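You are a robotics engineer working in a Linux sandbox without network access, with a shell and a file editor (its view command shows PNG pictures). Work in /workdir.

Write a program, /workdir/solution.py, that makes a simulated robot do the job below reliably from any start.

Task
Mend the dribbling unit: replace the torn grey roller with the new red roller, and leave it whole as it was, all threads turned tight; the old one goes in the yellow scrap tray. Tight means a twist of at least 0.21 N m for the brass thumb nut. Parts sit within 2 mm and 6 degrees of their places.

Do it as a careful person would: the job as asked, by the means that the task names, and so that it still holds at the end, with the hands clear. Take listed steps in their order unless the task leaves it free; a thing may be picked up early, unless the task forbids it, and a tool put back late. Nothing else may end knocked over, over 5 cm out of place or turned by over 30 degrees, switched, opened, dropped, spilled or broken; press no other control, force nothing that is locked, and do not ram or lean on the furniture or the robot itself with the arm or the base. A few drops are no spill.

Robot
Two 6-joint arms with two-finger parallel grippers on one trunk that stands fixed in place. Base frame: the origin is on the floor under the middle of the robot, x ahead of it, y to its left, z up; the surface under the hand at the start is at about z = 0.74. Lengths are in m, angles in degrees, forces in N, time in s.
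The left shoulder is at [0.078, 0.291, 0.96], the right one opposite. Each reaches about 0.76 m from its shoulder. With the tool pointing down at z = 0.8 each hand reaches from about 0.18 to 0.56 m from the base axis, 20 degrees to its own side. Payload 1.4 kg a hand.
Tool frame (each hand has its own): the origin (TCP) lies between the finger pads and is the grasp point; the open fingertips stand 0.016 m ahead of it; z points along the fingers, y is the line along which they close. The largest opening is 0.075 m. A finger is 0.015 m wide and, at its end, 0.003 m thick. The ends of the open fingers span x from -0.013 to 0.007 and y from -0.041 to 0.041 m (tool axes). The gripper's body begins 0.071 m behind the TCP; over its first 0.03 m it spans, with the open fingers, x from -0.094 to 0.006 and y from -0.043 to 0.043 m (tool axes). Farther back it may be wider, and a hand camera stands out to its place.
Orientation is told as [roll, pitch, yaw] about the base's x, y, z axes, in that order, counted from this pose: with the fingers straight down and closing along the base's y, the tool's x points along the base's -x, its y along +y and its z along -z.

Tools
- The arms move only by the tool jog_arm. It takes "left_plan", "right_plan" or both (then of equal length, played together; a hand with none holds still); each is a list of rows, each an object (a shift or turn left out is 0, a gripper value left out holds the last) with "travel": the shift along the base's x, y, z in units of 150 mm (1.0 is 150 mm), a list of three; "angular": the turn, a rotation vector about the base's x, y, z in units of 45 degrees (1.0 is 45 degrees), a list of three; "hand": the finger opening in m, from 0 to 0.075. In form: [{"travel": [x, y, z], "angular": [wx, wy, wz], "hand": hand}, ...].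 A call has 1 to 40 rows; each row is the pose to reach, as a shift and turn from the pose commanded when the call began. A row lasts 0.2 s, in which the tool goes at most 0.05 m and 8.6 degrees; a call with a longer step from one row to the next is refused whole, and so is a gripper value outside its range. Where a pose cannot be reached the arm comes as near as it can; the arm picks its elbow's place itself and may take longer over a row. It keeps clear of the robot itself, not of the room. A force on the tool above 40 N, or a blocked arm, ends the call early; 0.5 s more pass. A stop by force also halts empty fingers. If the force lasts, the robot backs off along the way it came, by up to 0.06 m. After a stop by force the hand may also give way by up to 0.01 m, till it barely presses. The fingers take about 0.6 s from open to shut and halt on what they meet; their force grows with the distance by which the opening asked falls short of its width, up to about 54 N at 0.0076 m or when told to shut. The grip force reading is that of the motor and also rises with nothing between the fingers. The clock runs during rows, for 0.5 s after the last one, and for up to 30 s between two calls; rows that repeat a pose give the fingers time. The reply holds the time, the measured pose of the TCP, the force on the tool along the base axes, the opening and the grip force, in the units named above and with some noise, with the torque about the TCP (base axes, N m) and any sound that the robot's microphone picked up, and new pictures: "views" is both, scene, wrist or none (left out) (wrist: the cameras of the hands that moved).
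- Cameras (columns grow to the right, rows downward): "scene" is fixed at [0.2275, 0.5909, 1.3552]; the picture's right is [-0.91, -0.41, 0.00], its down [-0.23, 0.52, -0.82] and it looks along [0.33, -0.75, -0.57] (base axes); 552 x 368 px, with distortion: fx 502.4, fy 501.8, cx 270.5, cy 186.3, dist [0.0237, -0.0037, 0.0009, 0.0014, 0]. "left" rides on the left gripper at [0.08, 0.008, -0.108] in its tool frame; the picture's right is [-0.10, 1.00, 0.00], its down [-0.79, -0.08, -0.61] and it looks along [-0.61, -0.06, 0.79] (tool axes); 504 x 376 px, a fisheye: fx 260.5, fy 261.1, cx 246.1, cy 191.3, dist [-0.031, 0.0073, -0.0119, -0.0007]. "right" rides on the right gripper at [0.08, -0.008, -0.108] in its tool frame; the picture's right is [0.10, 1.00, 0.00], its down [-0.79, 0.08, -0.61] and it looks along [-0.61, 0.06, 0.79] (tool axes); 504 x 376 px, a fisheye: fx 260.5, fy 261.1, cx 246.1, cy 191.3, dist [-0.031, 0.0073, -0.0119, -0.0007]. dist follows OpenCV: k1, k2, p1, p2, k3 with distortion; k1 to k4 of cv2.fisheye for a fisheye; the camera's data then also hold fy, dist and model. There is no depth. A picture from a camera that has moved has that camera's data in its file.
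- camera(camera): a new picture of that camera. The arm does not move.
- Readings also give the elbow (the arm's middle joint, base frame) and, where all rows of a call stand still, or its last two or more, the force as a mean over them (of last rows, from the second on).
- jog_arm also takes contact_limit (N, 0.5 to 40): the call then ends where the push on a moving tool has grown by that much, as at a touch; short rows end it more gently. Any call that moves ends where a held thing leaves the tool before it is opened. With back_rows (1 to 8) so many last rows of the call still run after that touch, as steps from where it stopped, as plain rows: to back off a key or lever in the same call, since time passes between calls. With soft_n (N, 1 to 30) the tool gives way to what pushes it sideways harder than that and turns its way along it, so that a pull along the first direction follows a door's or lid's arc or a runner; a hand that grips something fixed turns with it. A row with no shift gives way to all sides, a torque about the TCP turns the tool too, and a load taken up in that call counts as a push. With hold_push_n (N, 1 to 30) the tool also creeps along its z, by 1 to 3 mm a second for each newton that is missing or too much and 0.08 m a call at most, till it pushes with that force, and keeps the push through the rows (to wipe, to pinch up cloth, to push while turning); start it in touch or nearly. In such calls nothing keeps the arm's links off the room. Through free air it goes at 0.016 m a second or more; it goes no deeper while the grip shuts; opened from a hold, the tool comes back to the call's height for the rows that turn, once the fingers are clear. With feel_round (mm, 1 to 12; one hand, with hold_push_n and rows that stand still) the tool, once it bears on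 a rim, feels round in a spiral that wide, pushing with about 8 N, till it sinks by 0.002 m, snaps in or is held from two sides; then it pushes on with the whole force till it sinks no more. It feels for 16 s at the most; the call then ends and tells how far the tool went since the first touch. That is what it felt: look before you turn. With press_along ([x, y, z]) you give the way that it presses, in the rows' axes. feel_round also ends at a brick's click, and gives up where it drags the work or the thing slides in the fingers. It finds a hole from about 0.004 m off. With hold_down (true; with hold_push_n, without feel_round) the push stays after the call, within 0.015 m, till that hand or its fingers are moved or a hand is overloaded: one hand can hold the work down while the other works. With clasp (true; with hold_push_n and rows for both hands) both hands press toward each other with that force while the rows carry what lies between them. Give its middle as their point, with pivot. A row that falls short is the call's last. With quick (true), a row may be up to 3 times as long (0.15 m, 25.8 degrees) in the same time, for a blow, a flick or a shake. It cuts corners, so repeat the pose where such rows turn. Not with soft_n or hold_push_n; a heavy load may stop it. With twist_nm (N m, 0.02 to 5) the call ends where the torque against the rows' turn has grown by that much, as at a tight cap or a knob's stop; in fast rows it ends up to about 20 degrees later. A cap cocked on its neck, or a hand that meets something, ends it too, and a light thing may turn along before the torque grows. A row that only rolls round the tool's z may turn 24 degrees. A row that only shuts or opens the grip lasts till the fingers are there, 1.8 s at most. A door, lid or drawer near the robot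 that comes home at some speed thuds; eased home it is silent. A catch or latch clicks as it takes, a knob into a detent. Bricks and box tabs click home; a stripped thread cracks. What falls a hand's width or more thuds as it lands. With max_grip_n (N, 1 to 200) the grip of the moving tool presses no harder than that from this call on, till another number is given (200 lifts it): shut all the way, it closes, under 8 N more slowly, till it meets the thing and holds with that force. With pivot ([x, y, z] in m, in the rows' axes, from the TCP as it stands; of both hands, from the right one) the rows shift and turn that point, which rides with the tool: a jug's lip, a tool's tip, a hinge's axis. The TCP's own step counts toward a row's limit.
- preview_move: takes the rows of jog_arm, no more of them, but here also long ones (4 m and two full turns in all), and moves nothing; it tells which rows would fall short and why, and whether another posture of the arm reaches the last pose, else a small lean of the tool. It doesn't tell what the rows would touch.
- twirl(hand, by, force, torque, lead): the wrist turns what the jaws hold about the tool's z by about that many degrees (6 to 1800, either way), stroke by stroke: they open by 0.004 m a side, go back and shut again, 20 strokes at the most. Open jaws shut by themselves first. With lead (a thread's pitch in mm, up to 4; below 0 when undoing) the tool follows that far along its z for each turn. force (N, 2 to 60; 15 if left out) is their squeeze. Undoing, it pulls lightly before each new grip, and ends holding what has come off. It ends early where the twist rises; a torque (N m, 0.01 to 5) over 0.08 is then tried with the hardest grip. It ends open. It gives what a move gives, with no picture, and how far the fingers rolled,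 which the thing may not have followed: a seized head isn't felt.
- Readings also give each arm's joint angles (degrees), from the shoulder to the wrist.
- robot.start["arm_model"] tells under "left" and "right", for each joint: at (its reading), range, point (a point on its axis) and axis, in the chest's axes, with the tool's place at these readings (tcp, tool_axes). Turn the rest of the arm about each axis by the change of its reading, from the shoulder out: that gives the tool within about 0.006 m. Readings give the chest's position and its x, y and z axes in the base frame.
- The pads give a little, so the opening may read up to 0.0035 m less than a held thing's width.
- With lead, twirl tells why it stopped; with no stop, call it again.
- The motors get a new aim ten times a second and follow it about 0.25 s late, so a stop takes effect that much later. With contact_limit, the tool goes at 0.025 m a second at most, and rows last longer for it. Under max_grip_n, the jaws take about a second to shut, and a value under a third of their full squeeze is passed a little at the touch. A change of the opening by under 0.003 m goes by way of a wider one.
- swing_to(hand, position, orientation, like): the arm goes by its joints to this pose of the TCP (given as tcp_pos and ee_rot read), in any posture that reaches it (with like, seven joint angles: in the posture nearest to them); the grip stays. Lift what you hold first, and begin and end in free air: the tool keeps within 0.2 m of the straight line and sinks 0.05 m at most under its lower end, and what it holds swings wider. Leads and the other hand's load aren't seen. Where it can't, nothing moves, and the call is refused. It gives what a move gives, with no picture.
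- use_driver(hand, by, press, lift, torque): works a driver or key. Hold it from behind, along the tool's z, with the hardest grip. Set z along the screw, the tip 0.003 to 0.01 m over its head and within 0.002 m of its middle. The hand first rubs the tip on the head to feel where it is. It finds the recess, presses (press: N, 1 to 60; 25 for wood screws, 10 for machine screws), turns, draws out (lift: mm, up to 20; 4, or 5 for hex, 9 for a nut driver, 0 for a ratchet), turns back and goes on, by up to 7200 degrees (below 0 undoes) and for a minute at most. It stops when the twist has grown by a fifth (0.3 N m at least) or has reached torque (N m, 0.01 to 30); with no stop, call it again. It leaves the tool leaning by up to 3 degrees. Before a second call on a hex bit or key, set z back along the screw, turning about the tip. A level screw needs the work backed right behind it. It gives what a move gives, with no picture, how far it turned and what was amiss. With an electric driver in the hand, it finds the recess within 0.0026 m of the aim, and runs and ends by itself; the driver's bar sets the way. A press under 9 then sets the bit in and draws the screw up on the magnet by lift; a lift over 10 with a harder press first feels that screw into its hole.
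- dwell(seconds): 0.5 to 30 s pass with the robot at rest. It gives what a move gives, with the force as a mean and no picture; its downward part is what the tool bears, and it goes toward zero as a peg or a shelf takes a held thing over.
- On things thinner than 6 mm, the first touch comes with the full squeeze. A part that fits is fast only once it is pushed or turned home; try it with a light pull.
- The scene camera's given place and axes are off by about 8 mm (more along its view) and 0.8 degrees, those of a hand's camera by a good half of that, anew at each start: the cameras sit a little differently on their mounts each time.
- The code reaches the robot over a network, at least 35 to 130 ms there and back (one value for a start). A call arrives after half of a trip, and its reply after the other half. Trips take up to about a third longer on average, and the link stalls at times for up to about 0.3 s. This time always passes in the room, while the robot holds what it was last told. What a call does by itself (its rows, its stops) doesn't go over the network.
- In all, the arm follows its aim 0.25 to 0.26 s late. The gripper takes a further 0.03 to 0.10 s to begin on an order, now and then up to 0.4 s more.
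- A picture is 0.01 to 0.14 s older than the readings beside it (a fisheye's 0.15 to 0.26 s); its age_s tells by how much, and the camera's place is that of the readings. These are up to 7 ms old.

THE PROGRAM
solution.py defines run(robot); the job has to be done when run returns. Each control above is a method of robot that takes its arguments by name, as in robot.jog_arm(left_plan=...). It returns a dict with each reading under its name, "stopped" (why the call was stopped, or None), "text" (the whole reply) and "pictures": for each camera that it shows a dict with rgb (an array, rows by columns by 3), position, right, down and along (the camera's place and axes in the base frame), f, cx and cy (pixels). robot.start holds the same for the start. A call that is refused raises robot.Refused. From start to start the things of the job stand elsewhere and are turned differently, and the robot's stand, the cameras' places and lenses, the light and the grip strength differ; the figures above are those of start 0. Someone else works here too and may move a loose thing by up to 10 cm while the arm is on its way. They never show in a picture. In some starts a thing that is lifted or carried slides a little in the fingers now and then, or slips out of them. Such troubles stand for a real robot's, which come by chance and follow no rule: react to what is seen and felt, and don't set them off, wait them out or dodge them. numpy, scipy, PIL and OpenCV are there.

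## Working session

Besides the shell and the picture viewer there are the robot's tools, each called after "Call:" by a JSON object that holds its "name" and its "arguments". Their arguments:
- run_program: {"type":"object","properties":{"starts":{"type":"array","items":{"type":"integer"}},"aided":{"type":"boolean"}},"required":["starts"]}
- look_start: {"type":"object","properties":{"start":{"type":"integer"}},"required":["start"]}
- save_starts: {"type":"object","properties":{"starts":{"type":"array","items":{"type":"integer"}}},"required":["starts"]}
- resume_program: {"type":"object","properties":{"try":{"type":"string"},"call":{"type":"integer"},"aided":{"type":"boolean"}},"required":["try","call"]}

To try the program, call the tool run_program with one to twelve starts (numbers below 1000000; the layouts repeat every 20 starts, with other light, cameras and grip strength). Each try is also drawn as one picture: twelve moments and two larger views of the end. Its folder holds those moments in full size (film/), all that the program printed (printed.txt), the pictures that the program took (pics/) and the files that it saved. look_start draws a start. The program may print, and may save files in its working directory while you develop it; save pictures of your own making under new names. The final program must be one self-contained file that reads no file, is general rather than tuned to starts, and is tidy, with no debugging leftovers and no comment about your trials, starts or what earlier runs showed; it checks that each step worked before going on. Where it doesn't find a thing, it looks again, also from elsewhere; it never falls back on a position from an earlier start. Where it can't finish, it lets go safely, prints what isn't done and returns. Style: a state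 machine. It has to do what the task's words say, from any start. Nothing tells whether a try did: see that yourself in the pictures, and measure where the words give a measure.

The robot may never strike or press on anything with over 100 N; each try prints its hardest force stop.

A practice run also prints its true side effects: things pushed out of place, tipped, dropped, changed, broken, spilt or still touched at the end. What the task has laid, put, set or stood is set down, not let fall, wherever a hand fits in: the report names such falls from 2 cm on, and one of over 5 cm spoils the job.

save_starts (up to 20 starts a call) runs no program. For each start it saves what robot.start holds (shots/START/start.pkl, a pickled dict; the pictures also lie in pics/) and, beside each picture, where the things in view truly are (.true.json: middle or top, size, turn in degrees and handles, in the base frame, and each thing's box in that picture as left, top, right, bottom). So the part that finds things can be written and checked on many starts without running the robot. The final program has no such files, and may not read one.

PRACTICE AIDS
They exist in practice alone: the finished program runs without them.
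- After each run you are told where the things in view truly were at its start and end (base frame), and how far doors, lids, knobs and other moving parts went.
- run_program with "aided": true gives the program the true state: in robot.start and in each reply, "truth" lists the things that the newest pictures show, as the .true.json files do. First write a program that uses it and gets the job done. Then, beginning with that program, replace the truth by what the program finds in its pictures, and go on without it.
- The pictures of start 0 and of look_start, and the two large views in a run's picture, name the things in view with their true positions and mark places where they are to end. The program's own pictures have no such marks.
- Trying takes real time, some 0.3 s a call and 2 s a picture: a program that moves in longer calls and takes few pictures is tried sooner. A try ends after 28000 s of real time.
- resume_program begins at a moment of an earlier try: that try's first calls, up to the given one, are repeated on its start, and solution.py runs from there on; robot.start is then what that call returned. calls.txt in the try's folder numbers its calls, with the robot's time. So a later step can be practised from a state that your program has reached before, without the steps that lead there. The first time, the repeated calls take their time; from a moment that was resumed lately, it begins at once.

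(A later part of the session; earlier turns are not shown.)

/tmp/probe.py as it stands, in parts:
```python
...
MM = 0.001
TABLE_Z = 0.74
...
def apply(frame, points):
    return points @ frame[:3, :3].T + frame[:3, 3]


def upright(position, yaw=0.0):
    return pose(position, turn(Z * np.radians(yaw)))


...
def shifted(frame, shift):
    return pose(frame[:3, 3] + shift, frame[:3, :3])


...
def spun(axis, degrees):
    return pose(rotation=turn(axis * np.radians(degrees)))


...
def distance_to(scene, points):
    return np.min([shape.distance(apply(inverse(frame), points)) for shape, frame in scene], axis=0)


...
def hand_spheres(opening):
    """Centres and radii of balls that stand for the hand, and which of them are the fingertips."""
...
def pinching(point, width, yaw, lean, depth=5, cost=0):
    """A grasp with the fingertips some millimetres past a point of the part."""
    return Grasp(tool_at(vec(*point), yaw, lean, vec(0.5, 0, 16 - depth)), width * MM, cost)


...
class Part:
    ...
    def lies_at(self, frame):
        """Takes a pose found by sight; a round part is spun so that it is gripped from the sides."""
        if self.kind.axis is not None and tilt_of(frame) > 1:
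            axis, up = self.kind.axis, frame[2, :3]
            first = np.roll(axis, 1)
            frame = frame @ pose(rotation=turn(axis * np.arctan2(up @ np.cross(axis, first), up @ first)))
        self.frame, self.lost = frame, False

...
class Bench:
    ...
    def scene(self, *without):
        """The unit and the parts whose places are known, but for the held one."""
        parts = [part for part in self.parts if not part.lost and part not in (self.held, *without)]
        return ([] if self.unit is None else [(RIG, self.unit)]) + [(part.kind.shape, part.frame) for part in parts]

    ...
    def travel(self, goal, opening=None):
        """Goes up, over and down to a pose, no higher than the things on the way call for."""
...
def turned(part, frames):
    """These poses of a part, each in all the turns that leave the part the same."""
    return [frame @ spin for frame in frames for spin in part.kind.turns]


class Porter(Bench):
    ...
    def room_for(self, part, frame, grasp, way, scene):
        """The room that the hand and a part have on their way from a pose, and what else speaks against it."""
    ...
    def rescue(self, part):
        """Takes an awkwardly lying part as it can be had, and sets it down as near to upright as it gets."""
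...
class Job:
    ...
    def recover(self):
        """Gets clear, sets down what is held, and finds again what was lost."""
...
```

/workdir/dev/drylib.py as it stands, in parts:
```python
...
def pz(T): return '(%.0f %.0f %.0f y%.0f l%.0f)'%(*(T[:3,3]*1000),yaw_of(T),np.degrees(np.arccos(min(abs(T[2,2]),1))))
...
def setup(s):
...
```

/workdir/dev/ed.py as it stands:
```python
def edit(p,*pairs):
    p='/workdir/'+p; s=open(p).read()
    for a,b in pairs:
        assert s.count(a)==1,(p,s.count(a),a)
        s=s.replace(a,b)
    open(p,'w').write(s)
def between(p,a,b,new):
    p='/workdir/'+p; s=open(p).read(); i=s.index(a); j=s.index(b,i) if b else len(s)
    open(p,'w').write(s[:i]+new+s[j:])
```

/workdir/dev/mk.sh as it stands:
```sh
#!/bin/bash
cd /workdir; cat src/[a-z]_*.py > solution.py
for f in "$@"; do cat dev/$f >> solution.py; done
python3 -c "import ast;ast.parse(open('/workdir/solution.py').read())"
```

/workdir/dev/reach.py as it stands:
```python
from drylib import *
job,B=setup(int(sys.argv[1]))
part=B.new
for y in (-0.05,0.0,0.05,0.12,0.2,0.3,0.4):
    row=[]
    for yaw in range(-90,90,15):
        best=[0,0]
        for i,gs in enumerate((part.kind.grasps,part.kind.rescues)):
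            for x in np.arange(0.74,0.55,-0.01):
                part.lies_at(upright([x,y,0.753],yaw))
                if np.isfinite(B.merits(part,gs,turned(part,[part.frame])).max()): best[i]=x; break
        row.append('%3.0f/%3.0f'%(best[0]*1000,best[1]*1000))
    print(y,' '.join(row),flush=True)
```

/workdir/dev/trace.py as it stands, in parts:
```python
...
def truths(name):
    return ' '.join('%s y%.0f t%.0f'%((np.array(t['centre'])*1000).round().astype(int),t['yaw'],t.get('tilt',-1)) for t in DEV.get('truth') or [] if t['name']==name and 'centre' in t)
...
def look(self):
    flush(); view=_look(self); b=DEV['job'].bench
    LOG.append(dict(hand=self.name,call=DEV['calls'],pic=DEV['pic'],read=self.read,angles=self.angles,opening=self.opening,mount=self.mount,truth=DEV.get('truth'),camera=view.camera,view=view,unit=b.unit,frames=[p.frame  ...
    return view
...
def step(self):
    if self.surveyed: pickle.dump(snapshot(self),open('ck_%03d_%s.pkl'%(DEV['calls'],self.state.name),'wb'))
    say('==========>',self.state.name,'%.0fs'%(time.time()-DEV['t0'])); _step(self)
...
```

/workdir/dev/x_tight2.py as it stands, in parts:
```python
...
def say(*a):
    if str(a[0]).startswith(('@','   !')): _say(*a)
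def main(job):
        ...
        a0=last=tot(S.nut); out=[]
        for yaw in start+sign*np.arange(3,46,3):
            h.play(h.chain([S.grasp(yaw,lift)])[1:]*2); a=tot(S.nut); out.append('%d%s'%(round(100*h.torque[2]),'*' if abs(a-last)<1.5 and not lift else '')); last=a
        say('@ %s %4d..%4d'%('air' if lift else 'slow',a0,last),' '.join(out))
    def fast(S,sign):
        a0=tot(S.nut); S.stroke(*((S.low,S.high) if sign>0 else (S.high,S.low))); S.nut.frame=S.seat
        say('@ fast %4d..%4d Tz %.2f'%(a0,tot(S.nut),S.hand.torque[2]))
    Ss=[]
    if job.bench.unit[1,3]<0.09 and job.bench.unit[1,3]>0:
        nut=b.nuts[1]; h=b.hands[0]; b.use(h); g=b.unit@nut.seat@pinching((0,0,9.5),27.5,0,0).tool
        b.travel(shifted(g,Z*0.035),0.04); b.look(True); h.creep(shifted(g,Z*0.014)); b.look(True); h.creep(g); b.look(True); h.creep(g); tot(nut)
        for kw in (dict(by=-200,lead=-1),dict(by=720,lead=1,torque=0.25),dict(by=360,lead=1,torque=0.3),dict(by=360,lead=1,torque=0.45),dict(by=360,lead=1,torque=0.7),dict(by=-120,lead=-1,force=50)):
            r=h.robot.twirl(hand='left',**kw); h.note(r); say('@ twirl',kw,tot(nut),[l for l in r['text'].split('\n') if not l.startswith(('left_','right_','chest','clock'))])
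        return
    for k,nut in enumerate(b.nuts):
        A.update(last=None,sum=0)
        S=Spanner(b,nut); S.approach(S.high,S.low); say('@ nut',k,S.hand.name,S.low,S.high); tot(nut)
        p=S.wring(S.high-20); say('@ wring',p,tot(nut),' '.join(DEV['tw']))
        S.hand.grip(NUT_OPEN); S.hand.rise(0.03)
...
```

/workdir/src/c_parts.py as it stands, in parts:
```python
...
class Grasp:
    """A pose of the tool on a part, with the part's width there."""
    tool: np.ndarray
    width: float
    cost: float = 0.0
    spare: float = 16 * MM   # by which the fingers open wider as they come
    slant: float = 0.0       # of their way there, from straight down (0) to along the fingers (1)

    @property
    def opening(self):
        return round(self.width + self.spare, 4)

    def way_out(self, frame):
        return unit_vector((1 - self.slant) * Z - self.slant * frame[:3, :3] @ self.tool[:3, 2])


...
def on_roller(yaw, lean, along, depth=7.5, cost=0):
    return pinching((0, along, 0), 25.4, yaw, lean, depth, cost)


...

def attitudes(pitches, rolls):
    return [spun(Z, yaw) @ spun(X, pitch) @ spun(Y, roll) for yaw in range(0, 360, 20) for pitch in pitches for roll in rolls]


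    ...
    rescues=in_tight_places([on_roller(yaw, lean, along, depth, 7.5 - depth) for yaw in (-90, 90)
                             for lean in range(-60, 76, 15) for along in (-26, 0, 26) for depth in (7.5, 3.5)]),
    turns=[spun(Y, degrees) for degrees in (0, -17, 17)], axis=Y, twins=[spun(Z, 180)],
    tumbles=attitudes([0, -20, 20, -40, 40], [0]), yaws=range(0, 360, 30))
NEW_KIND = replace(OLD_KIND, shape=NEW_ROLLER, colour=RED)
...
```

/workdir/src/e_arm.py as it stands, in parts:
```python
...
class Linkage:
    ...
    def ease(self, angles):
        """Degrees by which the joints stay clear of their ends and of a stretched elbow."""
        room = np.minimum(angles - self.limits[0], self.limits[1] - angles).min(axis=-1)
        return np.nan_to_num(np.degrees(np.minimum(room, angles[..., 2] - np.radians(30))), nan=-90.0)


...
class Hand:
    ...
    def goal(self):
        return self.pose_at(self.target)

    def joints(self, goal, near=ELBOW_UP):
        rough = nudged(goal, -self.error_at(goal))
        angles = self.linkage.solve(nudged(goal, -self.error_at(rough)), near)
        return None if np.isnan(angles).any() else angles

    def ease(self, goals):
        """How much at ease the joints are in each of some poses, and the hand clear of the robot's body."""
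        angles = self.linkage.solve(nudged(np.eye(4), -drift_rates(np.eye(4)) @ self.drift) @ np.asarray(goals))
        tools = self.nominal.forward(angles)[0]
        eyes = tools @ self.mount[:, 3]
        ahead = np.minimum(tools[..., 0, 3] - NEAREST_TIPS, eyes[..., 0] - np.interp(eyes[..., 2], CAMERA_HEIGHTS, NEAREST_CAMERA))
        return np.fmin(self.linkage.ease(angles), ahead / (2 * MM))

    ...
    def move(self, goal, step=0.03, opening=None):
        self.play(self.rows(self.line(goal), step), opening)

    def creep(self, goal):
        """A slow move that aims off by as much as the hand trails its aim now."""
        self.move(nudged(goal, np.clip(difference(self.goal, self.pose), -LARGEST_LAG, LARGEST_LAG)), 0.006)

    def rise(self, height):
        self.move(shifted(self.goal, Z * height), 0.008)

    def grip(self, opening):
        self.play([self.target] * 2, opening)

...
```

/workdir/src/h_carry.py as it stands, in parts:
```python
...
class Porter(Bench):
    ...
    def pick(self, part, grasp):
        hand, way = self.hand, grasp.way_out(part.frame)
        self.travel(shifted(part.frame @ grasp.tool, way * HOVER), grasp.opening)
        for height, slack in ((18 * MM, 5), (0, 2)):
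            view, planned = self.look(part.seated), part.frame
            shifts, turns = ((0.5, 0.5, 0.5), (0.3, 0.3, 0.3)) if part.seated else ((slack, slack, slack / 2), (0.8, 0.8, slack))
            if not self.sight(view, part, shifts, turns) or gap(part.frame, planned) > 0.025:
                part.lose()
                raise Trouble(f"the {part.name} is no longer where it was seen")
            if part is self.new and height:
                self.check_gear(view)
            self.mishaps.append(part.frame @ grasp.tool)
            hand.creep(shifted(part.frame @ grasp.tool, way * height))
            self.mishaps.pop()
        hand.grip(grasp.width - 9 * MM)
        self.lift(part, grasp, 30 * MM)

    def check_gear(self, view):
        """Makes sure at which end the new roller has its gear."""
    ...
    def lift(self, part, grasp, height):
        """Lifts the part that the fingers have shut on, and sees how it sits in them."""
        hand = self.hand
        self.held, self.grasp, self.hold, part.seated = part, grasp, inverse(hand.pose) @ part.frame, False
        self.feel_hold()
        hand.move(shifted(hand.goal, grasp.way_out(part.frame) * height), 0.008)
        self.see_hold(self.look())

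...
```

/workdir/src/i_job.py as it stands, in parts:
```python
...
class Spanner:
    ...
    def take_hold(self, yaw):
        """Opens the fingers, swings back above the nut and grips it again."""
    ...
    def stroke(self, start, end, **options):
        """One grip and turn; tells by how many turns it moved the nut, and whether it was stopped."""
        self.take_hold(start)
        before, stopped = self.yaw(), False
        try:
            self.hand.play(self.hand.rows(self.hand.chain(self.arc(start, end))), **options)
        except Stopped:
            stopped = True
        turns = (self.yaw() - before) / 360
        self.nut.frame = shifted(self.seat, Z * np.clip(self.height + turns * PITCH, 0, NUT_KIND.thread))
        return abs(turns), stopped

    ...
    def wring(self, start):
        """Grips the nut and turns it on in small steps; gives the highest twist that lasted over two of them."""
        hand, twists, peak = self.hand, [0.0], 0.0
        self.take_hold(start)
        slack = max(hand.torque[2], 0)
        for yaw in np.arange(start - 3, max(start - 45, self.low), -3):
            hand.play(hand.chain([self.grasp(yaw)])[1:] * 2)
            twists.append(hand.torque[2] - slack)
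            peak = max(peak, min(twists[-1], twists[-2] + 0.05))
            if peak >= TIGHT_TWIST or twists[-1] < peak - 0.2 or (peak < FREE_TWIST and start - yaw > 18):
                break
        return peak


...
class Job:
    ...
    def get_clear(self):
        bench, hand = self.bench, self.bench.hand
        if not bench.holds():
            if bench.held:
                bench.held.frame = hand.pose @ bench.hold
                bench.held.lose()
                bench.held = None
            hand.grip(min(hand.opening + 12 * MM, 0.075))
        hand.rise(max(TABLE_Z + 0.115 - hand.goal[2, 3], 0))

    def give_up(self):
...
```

Call:
{"name": "run_program", "arguments": {"starts": [4,6,9,12], "aided": true}}

```text
start 4: the program crashed; ended at 73 s after 30 calls; force stops 0; side effects: none; picture: runs/033_start4/film.png
truly, at the start (base frame, m): new red roller middle [0.359, 0.095, 0.753], turned -17.0 degrees; blue clamp bridge middle [0.491, 0.05, 0.797], turned -90.0 degrees; brass thumb nut middle [0.507, 0.102, 0.803], turned -90.0 degrees; brass thumb nut middle [0.507, -0.002, 0.803], turned -90.0 degrees; torn grey roller middle [0.476, 0.05, 0.778], turned -90.0 degrees; yellow scrap tray top [0.5, -0.21, 0.744], turned -90.0 degrees; yellow scrap tray middle [0.5, -0.21, 0.757], turned -90.0 degrees; sponge middle [0.24, 0.27, 0.756]; orange ball middle [0.49, 0.4, 0.765], turned -90.0 degrees
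truly, at the end (base frame, m): new red roller middle [0.359, 0.095, 0.753], turned -17.0 degrees; blue clamp bridge middle [0.491, 0.05, 0.797], turned -90.0 degrees; brass thumb nut middle [0.507, 0.102, 0.803], turned -90.0 degrees; brass thumb nut middle [0.507, -0.002, 0.803], turned -90.0 degrees; torn grey roller middle [0.476, 0.05, 0.778], turned -90.0 degrees; yellow scrap tray top [0.5, -0.21, 0.744], turned -90.0 degrees; sponge middle [0.24, 0.27, 0.756]; orange ball middle [0.49, 0.4, 0.765], turned -90.0 degrees; yellow scrap tray middle [0.5, -0.21, 0.757], turned -90.0 degrees
Traceback (most recent call last):
  File "solution.py", line 1978, in run
    try: globals().get('main',Job.run)(job)
         ~~~~~~~~~~~~~~~~~~~~~~~~~~~~~^^^^^
  File "solution.py", line 2008, in main
    b.travel(shifted(g,Z*0.035),0.04); b.look(True); h.creep(shifted(g,Z*0.014)); b.look(True); h.creep(g); b.look(True); h.creep(g); tot(nut)
    ~~~~~~~~^^^^^^^^^^^^^^^^^^^^^^^^^
  File "solution.py", line 1931, in f
    try: r=old(self,*a,**k)
           ~~~^^^^^^^^^^^^^
  File "solution.py", line 1152, in travel
    raise Trouble(f"the {hand.name} hand has no clear way to {goal[:3, 3].round(3)}")
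<run_path>.Trouble: the left hand has no clear way to [0.5 0.1 0.9]

start 6: the program crashed; ended at 97 s after 52 calls; force stops 0; side effects: drib nut is still touched; picture: runs/033_start6/film.png
truly, at the start (base frame, m): new red roller middle [0.413, 0.152, 0.753], turned 95.0 degrees; blue clamp bridge middle [0.491, -0.05, 0.797], turned -90.0 degrees; brass thumb nut middle [0.507, 0.002, 0.803], turned -90.0 degrees; brass thumb nut middle [0.507, -0.102, 0.803], turned -90.0 degrees; torn grey roller middle [0.476, -0.05, 0.778], turned -90.0 degrees; yellow scrap tray top [0.5, -0.31, 0.744], turned -90.0 degrees; sponge middle [0.24, 0.17, 0.756]; yellow scrap tray middle [0.5, -0.31, 0.757], turned -90.0 degrees; orange ball middle [0.49, 0.3, 0.765], turned -90.0 degrees
truly, at the end (base frame, m): new red roller middle [0.413, 0.152, 0.753], turned 95.0 degrees; blue clamp bridge middle [0.491, -0.05, 0.797], turned -90.0 degrees; brass thumb nut middle [0.507, 0.002, 0.803], turned -90.0 degrees; brass thumb nut middle [0.507, -0.102, 0.803], turned -110.0 degrees; torn grey roller middle [0.476, -0.05, 0.778], turned -90.0 degrees; yellow scrap tray top [0.5, -0.31, 0.744], turned -90.0 degrees; yellow scrap tray middle [0.5, -0.31, 0.757], turned -90.0 degrees; leaflet middle [0.77, -0.127, 0.873], turned -90.0 degrees; sponge middle [0.24, 0.17, 0.756]; orange ball middle [0.49, 0.3, 0.765], turned -90.0 degrees; oil can middle [0.64, -0.55, 0.833], turned 60.0 degrees
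  41| @ nut 0 right -35 85
Traceback (most recent call last):
  File "solution.py", line 1978, in run
    try: globals().get('main',Job.run)(job)
         ~~~~~~~~~~~~~~~~~~~~~~~~~~~~~^^^^^
  File "solution.py", line 2015, in main
    p=S.wring(S.high-20); say('@ wring',p,tot(nut),' '.join(DEV['tw']))
                                                            ~~~^^^^^^
KeyError: 'tw'

start 9: the program crashed; ended at 107 s after 55 calls; force stops 0; side effects: drib nut is still touched; picture: runs/033_start9/film.png
truly, at the start (base frame, m): new red roller middle [0.431, 0.206, 0.753], turned 23.0 degrees; blue clamp bridge middle [0.541, 0.1, 0.797], turned -90.0 degrees; brass thumb nut middle [0.557, 0.152, 0.803], turned -90.0 degrees; brass thumb nut middle [0.557, 0.048, 0.803], turned -90.0 degrees; torn grey roller middle [0.526, 0.1, 0.778], turned -90.0 degrees; yellow scrap tray top [0.55, -0.16, 0.744], turned -90.0 degrees; sponge middle [0.29, 0.32, 0.756]; yellow scrap tray middle [0.55, -0.16, 0.757], turned -90.0 degrees; orange ball middle [0.54, 0.45, 0.765], turned -90.0 degrees
truly, at the end (base frame, m): new red roller middle [0.431, 0.206, 0.753], turned 23.0 degrees; blue clamp bridge middle [0.541, 0.1, 0.797], turned -90.0 degrees; brass thumb nut middle [0.557, 0.152, 0.803], turned -90.0 degrees; brass thumb nut middle [0.557, 0.048, 0.803], turned -120.0 degrees; torn grey roller middle [0.526, 0.1, 0.778], turned -90.0 degrees; yellow scrap tray top [0.55, -0.16, 0.744], turned -90.0 degrees; yellow scrap tray middle [0.55, -0.16, 0.757], turned -90.0 degrees; leaflet middle [0.731, 0.203, 0.873], turned -94.0 degrees; sponge middle [0.29, 0.32, 0.756]; orange ball middle [0.54, 0.45, 0.765], turned -90.0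 degrees
  42| @ nut 0 left -85 30
Traceback (most recent call last):
  File "solution.py", line 1978, in run
    try: globals().get('main',Job.run)(job)
         ~~~~~~~~~~~~~~~~~~~~~~~~~~~~~^^^^^
  File "solution.py", line 2015, in main
    p=S.wring(S.high-20); say('@ wring',p,tot(nut),' '.join(DEV['tw']))
                                                            ~~~^^^^^^
KeyError: 'tw'

start 12: the program crashed; ended at 107 s after 55 calls; force stops 0; side effects: drib nut is still touched; picture: runs/033_start12/film.png
truly, at the start (base frame, m): new red roller middle [0.385, 0.119, 0.753], turned -59.0 degrees; blue clamp bridge middle [0.491, 0.15, 0.797], turned -90.0 degrees; brass thumb nut middle [0.507, 0.202, 0.803], turned -90.0 degrees; brass thumb nut middle [0.507, 0.098, 0.803], turned -90.0 degrees; torn grey roller middle [0.476, 0.15, 0.778], turned -90.0 degrees; yellow scrap tray top [0.5, -0.11, 0.744], turned -90.0 degrees; sponge middle [0.24, 0.37, 0.756]; yellow scrap tray middle [0.5, -0.11, 0.757], turned -90.0 degrees; orange ball middle [0.49, 0.5, 0.765], turned -90.0 degrees
truly, at the end (base frame, m): new red roller middle [0.385, 0.119, 0.753], turned -59.0 degrees; blue clamp bridge middle [0.491, 0.15, 0.797], turned -90.0 degrees; brass thumb nut middle [0.507, 0.202, 0.803], turned -90.0 degrees; brass thumb nut middle [0.507, 0.098, 0.803], turned -120.0 degrees; torn grey roller middle [0.476, 0.15, 0.778], turned -90.0 degrees; yellow scrap tray middle [0.5, -0.11, 0.757], turned -90.0 degrees; leaflet middle [0.734, 0.03, 0.873], turned -103.0 degrees; sponge middle [0.24, 0.37, 0.756]; orange ball middle [0.49, 0.5, 0.765], turned -90.0 degrees; oil can middle [0.64, -0.35, 0.833], turned 60.0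 degrees
  42| @ nut 0 left -85 35
Traceback (most recent call last):
  File "solution.py", line 1978, in run
    try: globals().get('main',Job.run)(job)
         ~~~~~~~~~~~~~~~~~~~~~~~~~~~~~^^^^^
  File "solution.py", line 2015, in main
    p=S.wring(S.high-20); say('@ wring',p,tot(nut),' '.join(DEV['tw']))
                                                            ~~~^^^^^^
KeyError: 'tw'
```

```bash
cd /workdir; python3 - <<'E'
s=open('/workdir/dev/x_tight2.py').read()
s=s.replace(""",' '.join(DEV['tw']))""",")")
s=s.replace("if job.bench.unit[1,3]<0.09 and job.bench.unit[1,3]>0:","if job.bench.unit[1,3]<0.125 and job.bench.unit[1,3]>0.02 and job.bench.unit[0,3]<0.53:")
s=s.replace("""g=b.unit@nut.seat@pinching((0,0,9.5),27.5,0,0).tool
        b.travel(shifted(g,Z*0.035),0.04); b.look(True); h.creep(shifted(g,Z*0.014));""","""G=lambda l:b.unit@nut.seat@pinching((0,0,9.5),27.5,-25,l).tool
        lean=next(l for l in range(0,30,2) if h.joints(shifted(G(l),Z*0.016)) is not None); g=G(lean); say('@ lean',lean)
        b.travel(shifted(G(25),Z*0.035),0.04); b.look(True); h.creep(shifted(g,Z*0.012));""")
open('/workdir/dev/x_tight2.py','w').write(s)
E
dev/mk.sh trace.py x_tight2.py
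```

```text
(no output)
```

Call:
{"name": "run_program", "arguments": {"starts": [11,6,9], "aided": true}}

```text
start 11: the program ran to its end; ended at 159 s after 46 calls; force stops 0; side effects: drib nut is still touched; picture: runs/034_start11/film.png
truly, at the start (base frame, m): new red roller middle [0.585, 0.136, 0.753], turned -86.0 degrees; blue clamp bridge middle [0.491, 0.1, 0.797], turned -90.0 degrees; brass thumb nut middle [0.507, 0.152, 0.803], turned -90.0 degrees; brass thumb nut middle [0.507, 0.048, 0.803], turned -90.0 degrees; torn grey roller middle [0.476, 0.1, 0.778], turned -90.0 degrees; yellow scrap tray top [0.5, -0.16, 0.744], turned -90.0 degrees; sponge middle [0.24, 0.32, 0.756]; yellow scrap tray middle [0.5, -0.16, 0.757], turned -90.0 degrees; orange ball middle [0.49, 0.45, 0.765], turned -90.0 degrees
truly, at the end (base frame, m): new red roller middle [0.585, 0.136, 0.753], turned -86.0 degrees; blue clamp bridge middle [0.491, 0.1, 0.797], turned -90.0 degrees; brass thumb nut middle [0.507, 0.152, 0.803], turned -113.0 degrees; brass thumb nut middle [0.507, 0.048, 0.803], turned -90.0 degrees; torn grey roller middle [0.476, 0.1, 0.778], turned -90.0 degrees; yellow scrap tray top [0.5, -0.16, 0.744], turned -90.0 degrees; leaflet middle [0.764, 0.207, 0.873], turned -104.0 degrees; orange ball middle [0.49, 0.45, 0.765], turned -90.0 degrees; sponge middle [0.24, 0.32, 0.756]; yellow scrap tray middle [0.5, -0.16, 0.757], turned -90.0 degrees
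  30| @ lean 0
  41|    ! twirl ['stopped: the arm has no room for the strokes']
  41| @ twirl {'by': -200, 'lead': -1} 104.0 ['fingers rolled: -121.0', 'strokes: 5', 'stopped: the arm has no room for the strokes']
  42|    ! twirl ['stopped: the grip shut on nothing']
  42| @ twirl {'by': 720, 'lead': 1, 'torque': 0.25} -23.0 ['fingers rolled: 171.0', 'strokes: 2', 'stopped: the grip shut on nothing']
  43|    ! twirl ['stopped: the jaws are shut, and hold nothing']
  43| @ twirl {'by': 360, 'lead': 1, 'torque': 0.3} -23.0 ['fingers rolled: 0.0', 'strokes: 0', 'stopped: the jaws are shut, and hold nothing']
  44|    ! twirl ['stopped: the jaws are shut, and hold nothing']
  44| @ twirl {'by': 360, 'lead': 1, 'torque': 0.45} -23.0 ['fingers rolled: 0.0', 'strokes: 0', 'stopped: the jaws are shut, and hold nothing']
  45|    ! twirl ['stopped: the jaws are shut, and hold nothing']
  45| @ twirl {'by': 360, 'lead': 1, 'torque': 0.7} -23.0 ['fingers rolled: 0.0', 'strokes: 0', 'stopped: the jaws are shut, and hold nothing']
  46|    ! twirl ['stopped: the jaws are shut, and hold nothing']
  46| @ twirl {'by': -120, 'lead': -1, 'force': 50} -23.0 ['fingers rolled: 0.0', 'strokes: 0', 'stopped: the jaws are shut, and hold nothing']

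start 6: the program ran to its end; ended at 334 s after 251 calls; force stops 0; side effects: none; picture: runs/034_start6/film.png
truly, at the start (base frame, m): new red roller middle [0.413, 0.152, 0.753], turned 95.0 degrees; blue clamp bridge middle [0.491, -0.05, 0.797], turned -90.0 degrees; brass thumb nut middle [0.507, 0.002, 0.803], turned -90.0 degrees; brass thumb nut middle [0.507, -0.102, 0.803], turned -90.0 degrees; torn grey roller middle [0.476, -0.05, 0.778], turned -90.0 degrees; yellow scrap tray top [0.5, -0.31, 0.744], turned -90.0 degrees; sponge middle [0.24, 0.17, 0.756]; yellow scrap tray middle [0.5, -0.31, 0.757], turned -90.0 degrees; orange ball middle [0.49, 0.3, 0.765], turned -90.0 degrees
truly, at the end (base frame, m): new red roller middle [0.413, 0.152, 0.753], turned 95.0 degrees; blue clamp bridge middle [0.491, -0.05, 0.797], turned -90.0 degrees; brass thumb nut middle [0.507, 0.002, 0.803], turned -30.0 degrees; brass thumb nut middle [0.507, -0.102, 0.803], turned -24.0 degrees; torn grey roller middle [0.476, -0.05, 0.778], turned -90.0 degrees; yellow scrap tray top [0.5, -0.31, 0.744], turned -90.0 degrees; leaflet middle [0.77, -0.127, 0.873], turned -90.0 degrees; sponge middle [0.24, 0.17, 0.756]; orange ball middle [0.49, 0.3, 0.765], turned -90.0 degrees; yellow scrap tray middle [0.5, -0.31, 0.757], turned -90.0 degrees
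  41| @ nut 0 right -35 85
  57| @ wring 0.47 -28.0
  71| @ nut 1 right -25 95
  85| @ wring 0.45 -30.0
 116| @ slow  -28..  17 -38 -34 -30 -24 -19 -16 -18 -9 -10 -12 -10 -11 -4 -9 -7
 133| @ slow   17.. -24 8 6 8 9 12 9 10 16 19 20 24 29 33 31 41
 150| @ slow  -24..  21 -40* -31 -28 -22 -18 -20 -13 -9 -9 -10 -9 -5 -7 -7 -11
 167| @ slow   21..  66 -7 -10 -3 -7 -10 -6 -9 -1 -5 -8 -6 -7 -3 -6 -9
 198| @ slow  -30..  14 -41* -38 -40 -22 -18 -25 -15 -11 -15 -15 -8 -7 -9 -13 -10
 215| @ slow   14.. -29 12 8 14 11 11 14 16 19 20 33 24 43 41 51 59
 232| @ slow  -29..  14 -45* -39 -32 -28 -27 -18 -19 -15 -13 -12 -7 -10 -9 -5 -10
 249| @ slow   14..  60 -12 -8 -7 -7 -6 -9 -9 -3 -9 -12 -10 -12 -9 -5 -9

start 9: the program ran to its end; ended at 325 s after 240 calls; force stops 0; side effects: none; picture: runs/034_start9/film.png
truly, at the start (base frame, m): new red roller middle [0.431, 0.206, 0.753], turned 23.0 degrees; blue clamp bridge middle [0.541, 0.1, 0.797], turned -90.0 degrees; brass thumb nut middle [0.557, 0.152, 0.803], turned -90.0 degrees; brass thumb nut middle [0.557, 0.048, 0.803], turned -90.0 degrees; torn grey roller middle [0.526, 0.1, 0.778], turned -90.0 degrees; yellow scrap tray top [0.55, -0.16, 0.744], turned -90.0 degrees; sponge middle [0.29, 0.32, 0.756]; yellow scrap tray middle [0.55, -0.16, 0.757], turned -90.0 degrees; orange ball middle [0.54, 0.45, 0.765], turned -90.0 degrees
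truly, at the end (base frame, m): new red roller middle [0.431, 0.206, 0.753], turned 23.0 degrees; blue clamp bridge middle [0.542, 0.099, 0.797], turned -90.0 degrees; brass thumb nut middle [0.557, 0.152, 0.803], turned -14.0 degrees; brass thumb nut middle [0.557, 0.048, 0.803], turned -32.0 degrees; torn grey roller middle [0.526, 0.1, 0.778], turned -90.0 degrees; yellow scrap tray top [0.55, -0.16, 0.744], turned -90.0 degrees; leaflet middle [0.731, 0.203, 0.873], turned -94.0 degrees; orange ball middle [0.54, 0.45, 0.765], turned -90.0 degrees; sponge middle [0.29, 0.32, 0.756]; yellow scrap tray middle [0.55, -0.16, 0.757], turned -90.0 degrees
  42| @ nut 0 left -85 30
  51| @ wring 0.14 -21.0
  65| @ nut 1 left -75 45
  74| @ wring 0.19 -15.0
 105| @ slow  -21..  14 -22* -19* -18* -22* -21 -19 -16 -11 -13 -8 -10 -5 -2 -6 -9
 122| @ slow   14.. -28 8 7 9 11 11 13 14 21 23 19 27 28 38 44 40
 139| @ slow  -28..  13 -22* -29* -35 -25 -29 -24 -16 -17 -13 -11 -8 -10 -14 -5 -8
 156| @ slow   13..  58 -9 -9 -5 -5 -7 -4 -4 -8 -10 -7 -7 -6 -10 -8 -11
 187| @ slow  -15..  28 -20* -8 -22 -5 -6 -12 -10 -9 -7 -9 -4 -10 -11 -2 -9
 204| @ slow   28.. -16 6 10 8 6 10 8 8 5 10 11 13 16 26 27 30
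 221| @ slow  -16..  27 -26 -19 -16 -9 -14 -7 -7 -10 -7 -9 -12 -4 -5 -7 -9
 238| @ slow   30..  75 -8 -3 -6 -7 -3 -8 -8 -7 -6 -7 -9 -7 -6 -12 -5
```

```bash
cd /workdir; cat > /tmp/e2.py <<'E'
import sys; sys.path.insert(0,'/workdir/dev')
from ed import *
edit('src/c_parts.py',
("""    slant: float = 0.0       # of their way there, from straight down (0) to along the fingers (1)
""","""    slant: float = 0.0       # of their way there, from straight down (0) to along the fingers (1)
    askew: float = 0.0       # degrees by which they turn the part as they shut
"""),
("""def attitudes(""","""def from_askew(grasps):
    return [replace(grasp, tool=spun(Z, askew) @ grasp.tool, spare=34 * MM, askew=askew, cost=18)
            for grasp in grasps for askew in (-35, 35)]


def attitudes("""),
("""for along in (-26, 0, 26) for depth in (7.5, 3.5)]),
""","""for along in (-26, 0, 26) for depth in (7.5, 3.5)])
    + from_askew([on_roller(yaw, lean, 0, 5) for yaw in (-90, 90) for lean in (20, 30, 40)]),
"""))
edit('src/h_carry.py',
("""        hand.grip(grasp.width - 9 * MM)
        self.lift(part, grasp, 30 * MM)
""","""        hand.grip(grasp.width - 9 * MM)
        part.frame = part.frame @ spun(Z, grasp.askew)
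        self.lift(part, grasp, 30 * MM)
"""))
edit('src/i_job.py',
("""        self.take_hold(start)
        slack = max(hand.torque[2], 0)
""","""        self.take_hold(start)
"""),
("twists.append(hand.torque[2] - slack)","twists.append(hand.torque[2])"),
("""        hand.rise(max(TABLE_Z + 0.115 - hand.goal[2, 3], 0))
""","""        clear = shifted(hand.goal, Z * max(TABLE_Z + 0.115 - hand.goal[2, 3], 0))
        try:
            hand.move(clear, 0.008)
        except Trouble:
            hand.move(shifted(clear, X * np.clip(0.42 - clear[0, 3], -25 * MM, 25 * MM)), 0.008)
"""))
E
python3 /tmp/e2.py; dev/mk.sh; sed -i 's/for y in (-0.05,0.0,0.05,0.12,0.2,0.3,0.4)/for y in (0.0,0.12,0.3)/; s/range(-90,90,15)/range(-30,31,15)/' dev/reach.py; cd dev;  export OMP_NUM_THREADS=1 OPENBLAS_NUM_THREADS=1; time python3 reach.py 14
```

```text
0.0 610/690 590/670 610/640   0/670 590/690
0.12 630/650 620/650 640/650 670/700 640/720
0.3 670/720 660/680 650/670 660/680 690/720
real	2m16.598s
user	2m16.320s
sys	0m0.197s
```

```bash
cd /workdir/dev; cat > /tmp/dbg.py <<'E'
import sys; sys.path.insert(0,'/workdir/dev')
from drylib import *
job,B=setup(14); part=B.new; part.lies_at(upright([0.68,0.12,0.753],-12)); h=B.hands[0]
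for g in part.kind.rescues[-12:]:
    for f in turned(part,[part.frame]):
        t=f@g.tool; up=shifted(t,Z*0.065)
        c,r,tips=hand_spheres(g.opening)
        print(g.askew,pz(t),h.ease([t,up]).round(),B.room_for(part,f,g,Z,B.scene(part)),(1000*distance_to([(part.kind.shape,f)],apply(t,c)).min()).round(1),((apply(t,c)[:,2].min()-0.74)*1000).round(1))
E
export OMP_NUM_THREADS=1 OPENBLAS_NUM_THREADS=1; python3 /tmp/dbg.py
```

```text
-35 (682 122 764 y-137 l20) [-90. -90.] (np.float64(41.58910032390827), np.float64(34.0)) 7.1 6.3
-35 (679 123 764 y-138 l17) [-90. -90.] (np.float64(7.1470476647555925), np.float64(32.45643340812472)) 7.1 -0.6
-35 (685 122 762 y-138 l33) [-90. -90.] (np.float64(0.874965057963686), np.float64(36.87396255539065)) 7.1 -1.8
35 (679 123 764 y-67 l20) [-90. -90.] (np.float64(41.58910032390827), np.float64(34.0)) 7.1 6.3
35 (676 124 762 y-66 l33) [-90. -90.] (np.float64(0.874965057963686), np.float64(25.354457516361173)) 7.1 -1.8
35 (682 122 764 y-66 l17) [-90. -90.] (np.float64(7.1470476647555925), np.float64(36.87396255539065)) 7.1 -0.6
-35 (684 123 763 y-137 l30) [-90. -90.] (np.float64(38.84936490538892), np.float64(34.0)) 7.1 5.8
-35 (681 124 763 y-138 l24) [-90. -90.] (np.float64(3.5064444183424603), np.float64(36.87396255539065)) 7.1 -1.3
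-35 (686 123 761 y-138 l42) [-90. -90.] (-inf, 0) 7.1 -2.1
35 (678 125 763 y-67 l30) [-90. -90.] (np.float64(38.84936490538892), np.float64(34.0)) 7.1 5.8
35 (675 125 761 y-66 l42) [10.  4.] (-inf, 0) 7.1 -2.1
35 (681 124 763 y-66 l24) [-90. -90.] (np.float64(3.5064444183424603), np.float64(36.87396255539065)) 7.1 -1.3
-35 (685 125 762 y-137 l40) [-90. -90.] (np.float64(37.20804824111633), np.float64(34.0)) 5.4 5.4
-35 (682 125 762 y-138 l33) [-90. -90.] (np.float64(0.8519870669681985), np.float64(36.87396255539065)) 5.4 -1.8
-35 (687 124 760 y-138 l51) [-90. -90.] (-inf, 0) 5.4 -2.2
35 (677 126 762 y-67 l40) [-90. -90.] (np.float64(37.20804824111633), np.float64(31.51988324807771)) 5.4 5.4
35 (675 127 760 y-66 l51) [25. 23.] (-inf, 0) 5.4 -2.2
35 (680 126 762 y-66 l33) [-90. -90.] (np.float64(0.8519870669681985), np.float64(36.48493958497421)) 5.4 -1.8
-35 (678 118 764 y43 l20) [-90. -90.] (np.float64(41.58910032390827), np.float64(34.0)) 7.1 6.3
-35 (675 118 762 y42 l33) [-90. -90.] (np.float64(0.874965057963686), np.float64(26.802175297976255)) 7.1 -1.8
-35 (681 117 764 y42 l17) [-90. -90.] (np.float64(7.1470476647555925), np.float64(36.87396255539065)) 7.1 -0.6
35 (681 117 764 y113 l20) [-90. -90.] (np.float64(41.58910032390827), np.float64(34.0)) 7.1 6.3
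35 (678 118 764 y114 l17) [-90. -90.] (np.float64(7.1470476647555925), np.float64(34.39908247918043)) 7.1 -0.6
35 (684 116 762 y114 l33) [-90. -90.] (np.float64(0.874965057963686), np.float64(36.87396255539065)) 7.1 -1.8
-35 (676 117 763 y43 l30) [-90. -90.] (np.float64(26.57125367740499), np.float64(31.417179836640827)) 7.1 5.8
-35 (674 117 761 y42 l42) [ -4. -90.] (-inf, 0) 7.1 -2.1
-35 (679 116 763 y42 l24) [-90. -90.] (np.float64(3.5064444183424603), np.float64(36.87396255539065)) 7.1 -1.3
35 (682 115 763 y113 l30) [-90. -90.] (np.float64(38.84936490538892), np.float64(34.0)) 7.1 5.8
35 (679 116 763 y114 l24) [-90. -90.] (np.float64(3.5064444183424603), np.float64(36.87396255539065)) 7.1 -1.3
35 (685 115 761 y114 l42) [-90. -90.] (-inf, 0) 7.1 -2.1
-35 (675 115 762 y43 l40) [-90. -90.] (np.float64(13.251235264258014), np.float64(28.26608089024756)) 5.4 5.4
-35 (673 116 760 y42 l51) [13.  9.] (-inf, 0) 5.4 -2.2
-35 (678 115 762 y42 l33) [-90. -90.] (np.float64(0.8519870669681985), np.float64(36.87396255539065)) 5.4 -1.8
35 (683 114 762 y113 l40) [-90. -90.] (np.float64(37.20804824111633), np.float64(34.0)) 5.4 5.4
35 (680 114 762 y114 l33) [-90. -90.] (np.float64(0.8519870669681985), np.float64(36.87396255539065)) 5.4 -1.8
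35 (685 113 760 y114 l51) [-90. -90.] (-inf, 0) 5.4 -2.2
```

```bash
cd /workdir; cat > /tmp/e3.py <<'E'
import sys; sys.path.insert(0,'/workdir/dev')
from ed import *
edit('src/c_parts.py',
("spare=34 * MM, askew=askew, cost=18)","spare=48 * MM, askew=askew, cost=abs(askew) / 2)"),
("for askew in (-35, 35)]","for askew in (-35, 35, -50, 50)]"),
("for lean in (20, 30, 40)]","for lean in (30, 45)]"))
E
python3 /tmp/e3.py; dev/mk.sh; sed -i 's/for i,gs in enumerate((part.kind.grasps,part.kind.rescues))/for i,gs in enumerate((part.kind.grasps,part.kind.rescues[-16:]))/' dev/reach.py; cd dev;  export OMP_NUM_THREADS=1 OPENBLAS_NUM_THREADS=1; time python3 reach.py 14; cd ..; echo "
RESUME='/workdir/runs/029_start14/ck_307_FIT_NEW.pkl'
def main(job):
    while job.state.name not in ('FIT_BRIDGE','DONE'): job.step()
" > dev/x_res.py; dev/mk.sh trace.py x_res.py
```

```text
0.0 610/650 590/650 610/650   0/590 590/600
0.12 630/700 620/690 640/700 670/700 640/700
0.3 670/720 660/720 650/710 660/720 690/720
real	0m21.271s
user	0m21.097s
sys	0m0.169s
```

```bash
cd /workdir; cat > dev/x_askew.py <<'E'

def main(job):
    b=job.bench; job.step(); part=b.new; kind=part.kind
    for k in range(4):
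        part.kind=replace(kind,rescues=[g for g in kind.rescues if abs(g.askew)==(50,35)[k%2]])
        try: b.rescue(part)
        except Trouble as t:
            say('TROUBLE',t,truths(part.name)); job.troubles[job.task]=1
            try: job.recover()
            except Trouble as t: say('TROUBLE2',t)
E
dev/mk.sh trace.py x_askew.py
```

```text
(no output)
```

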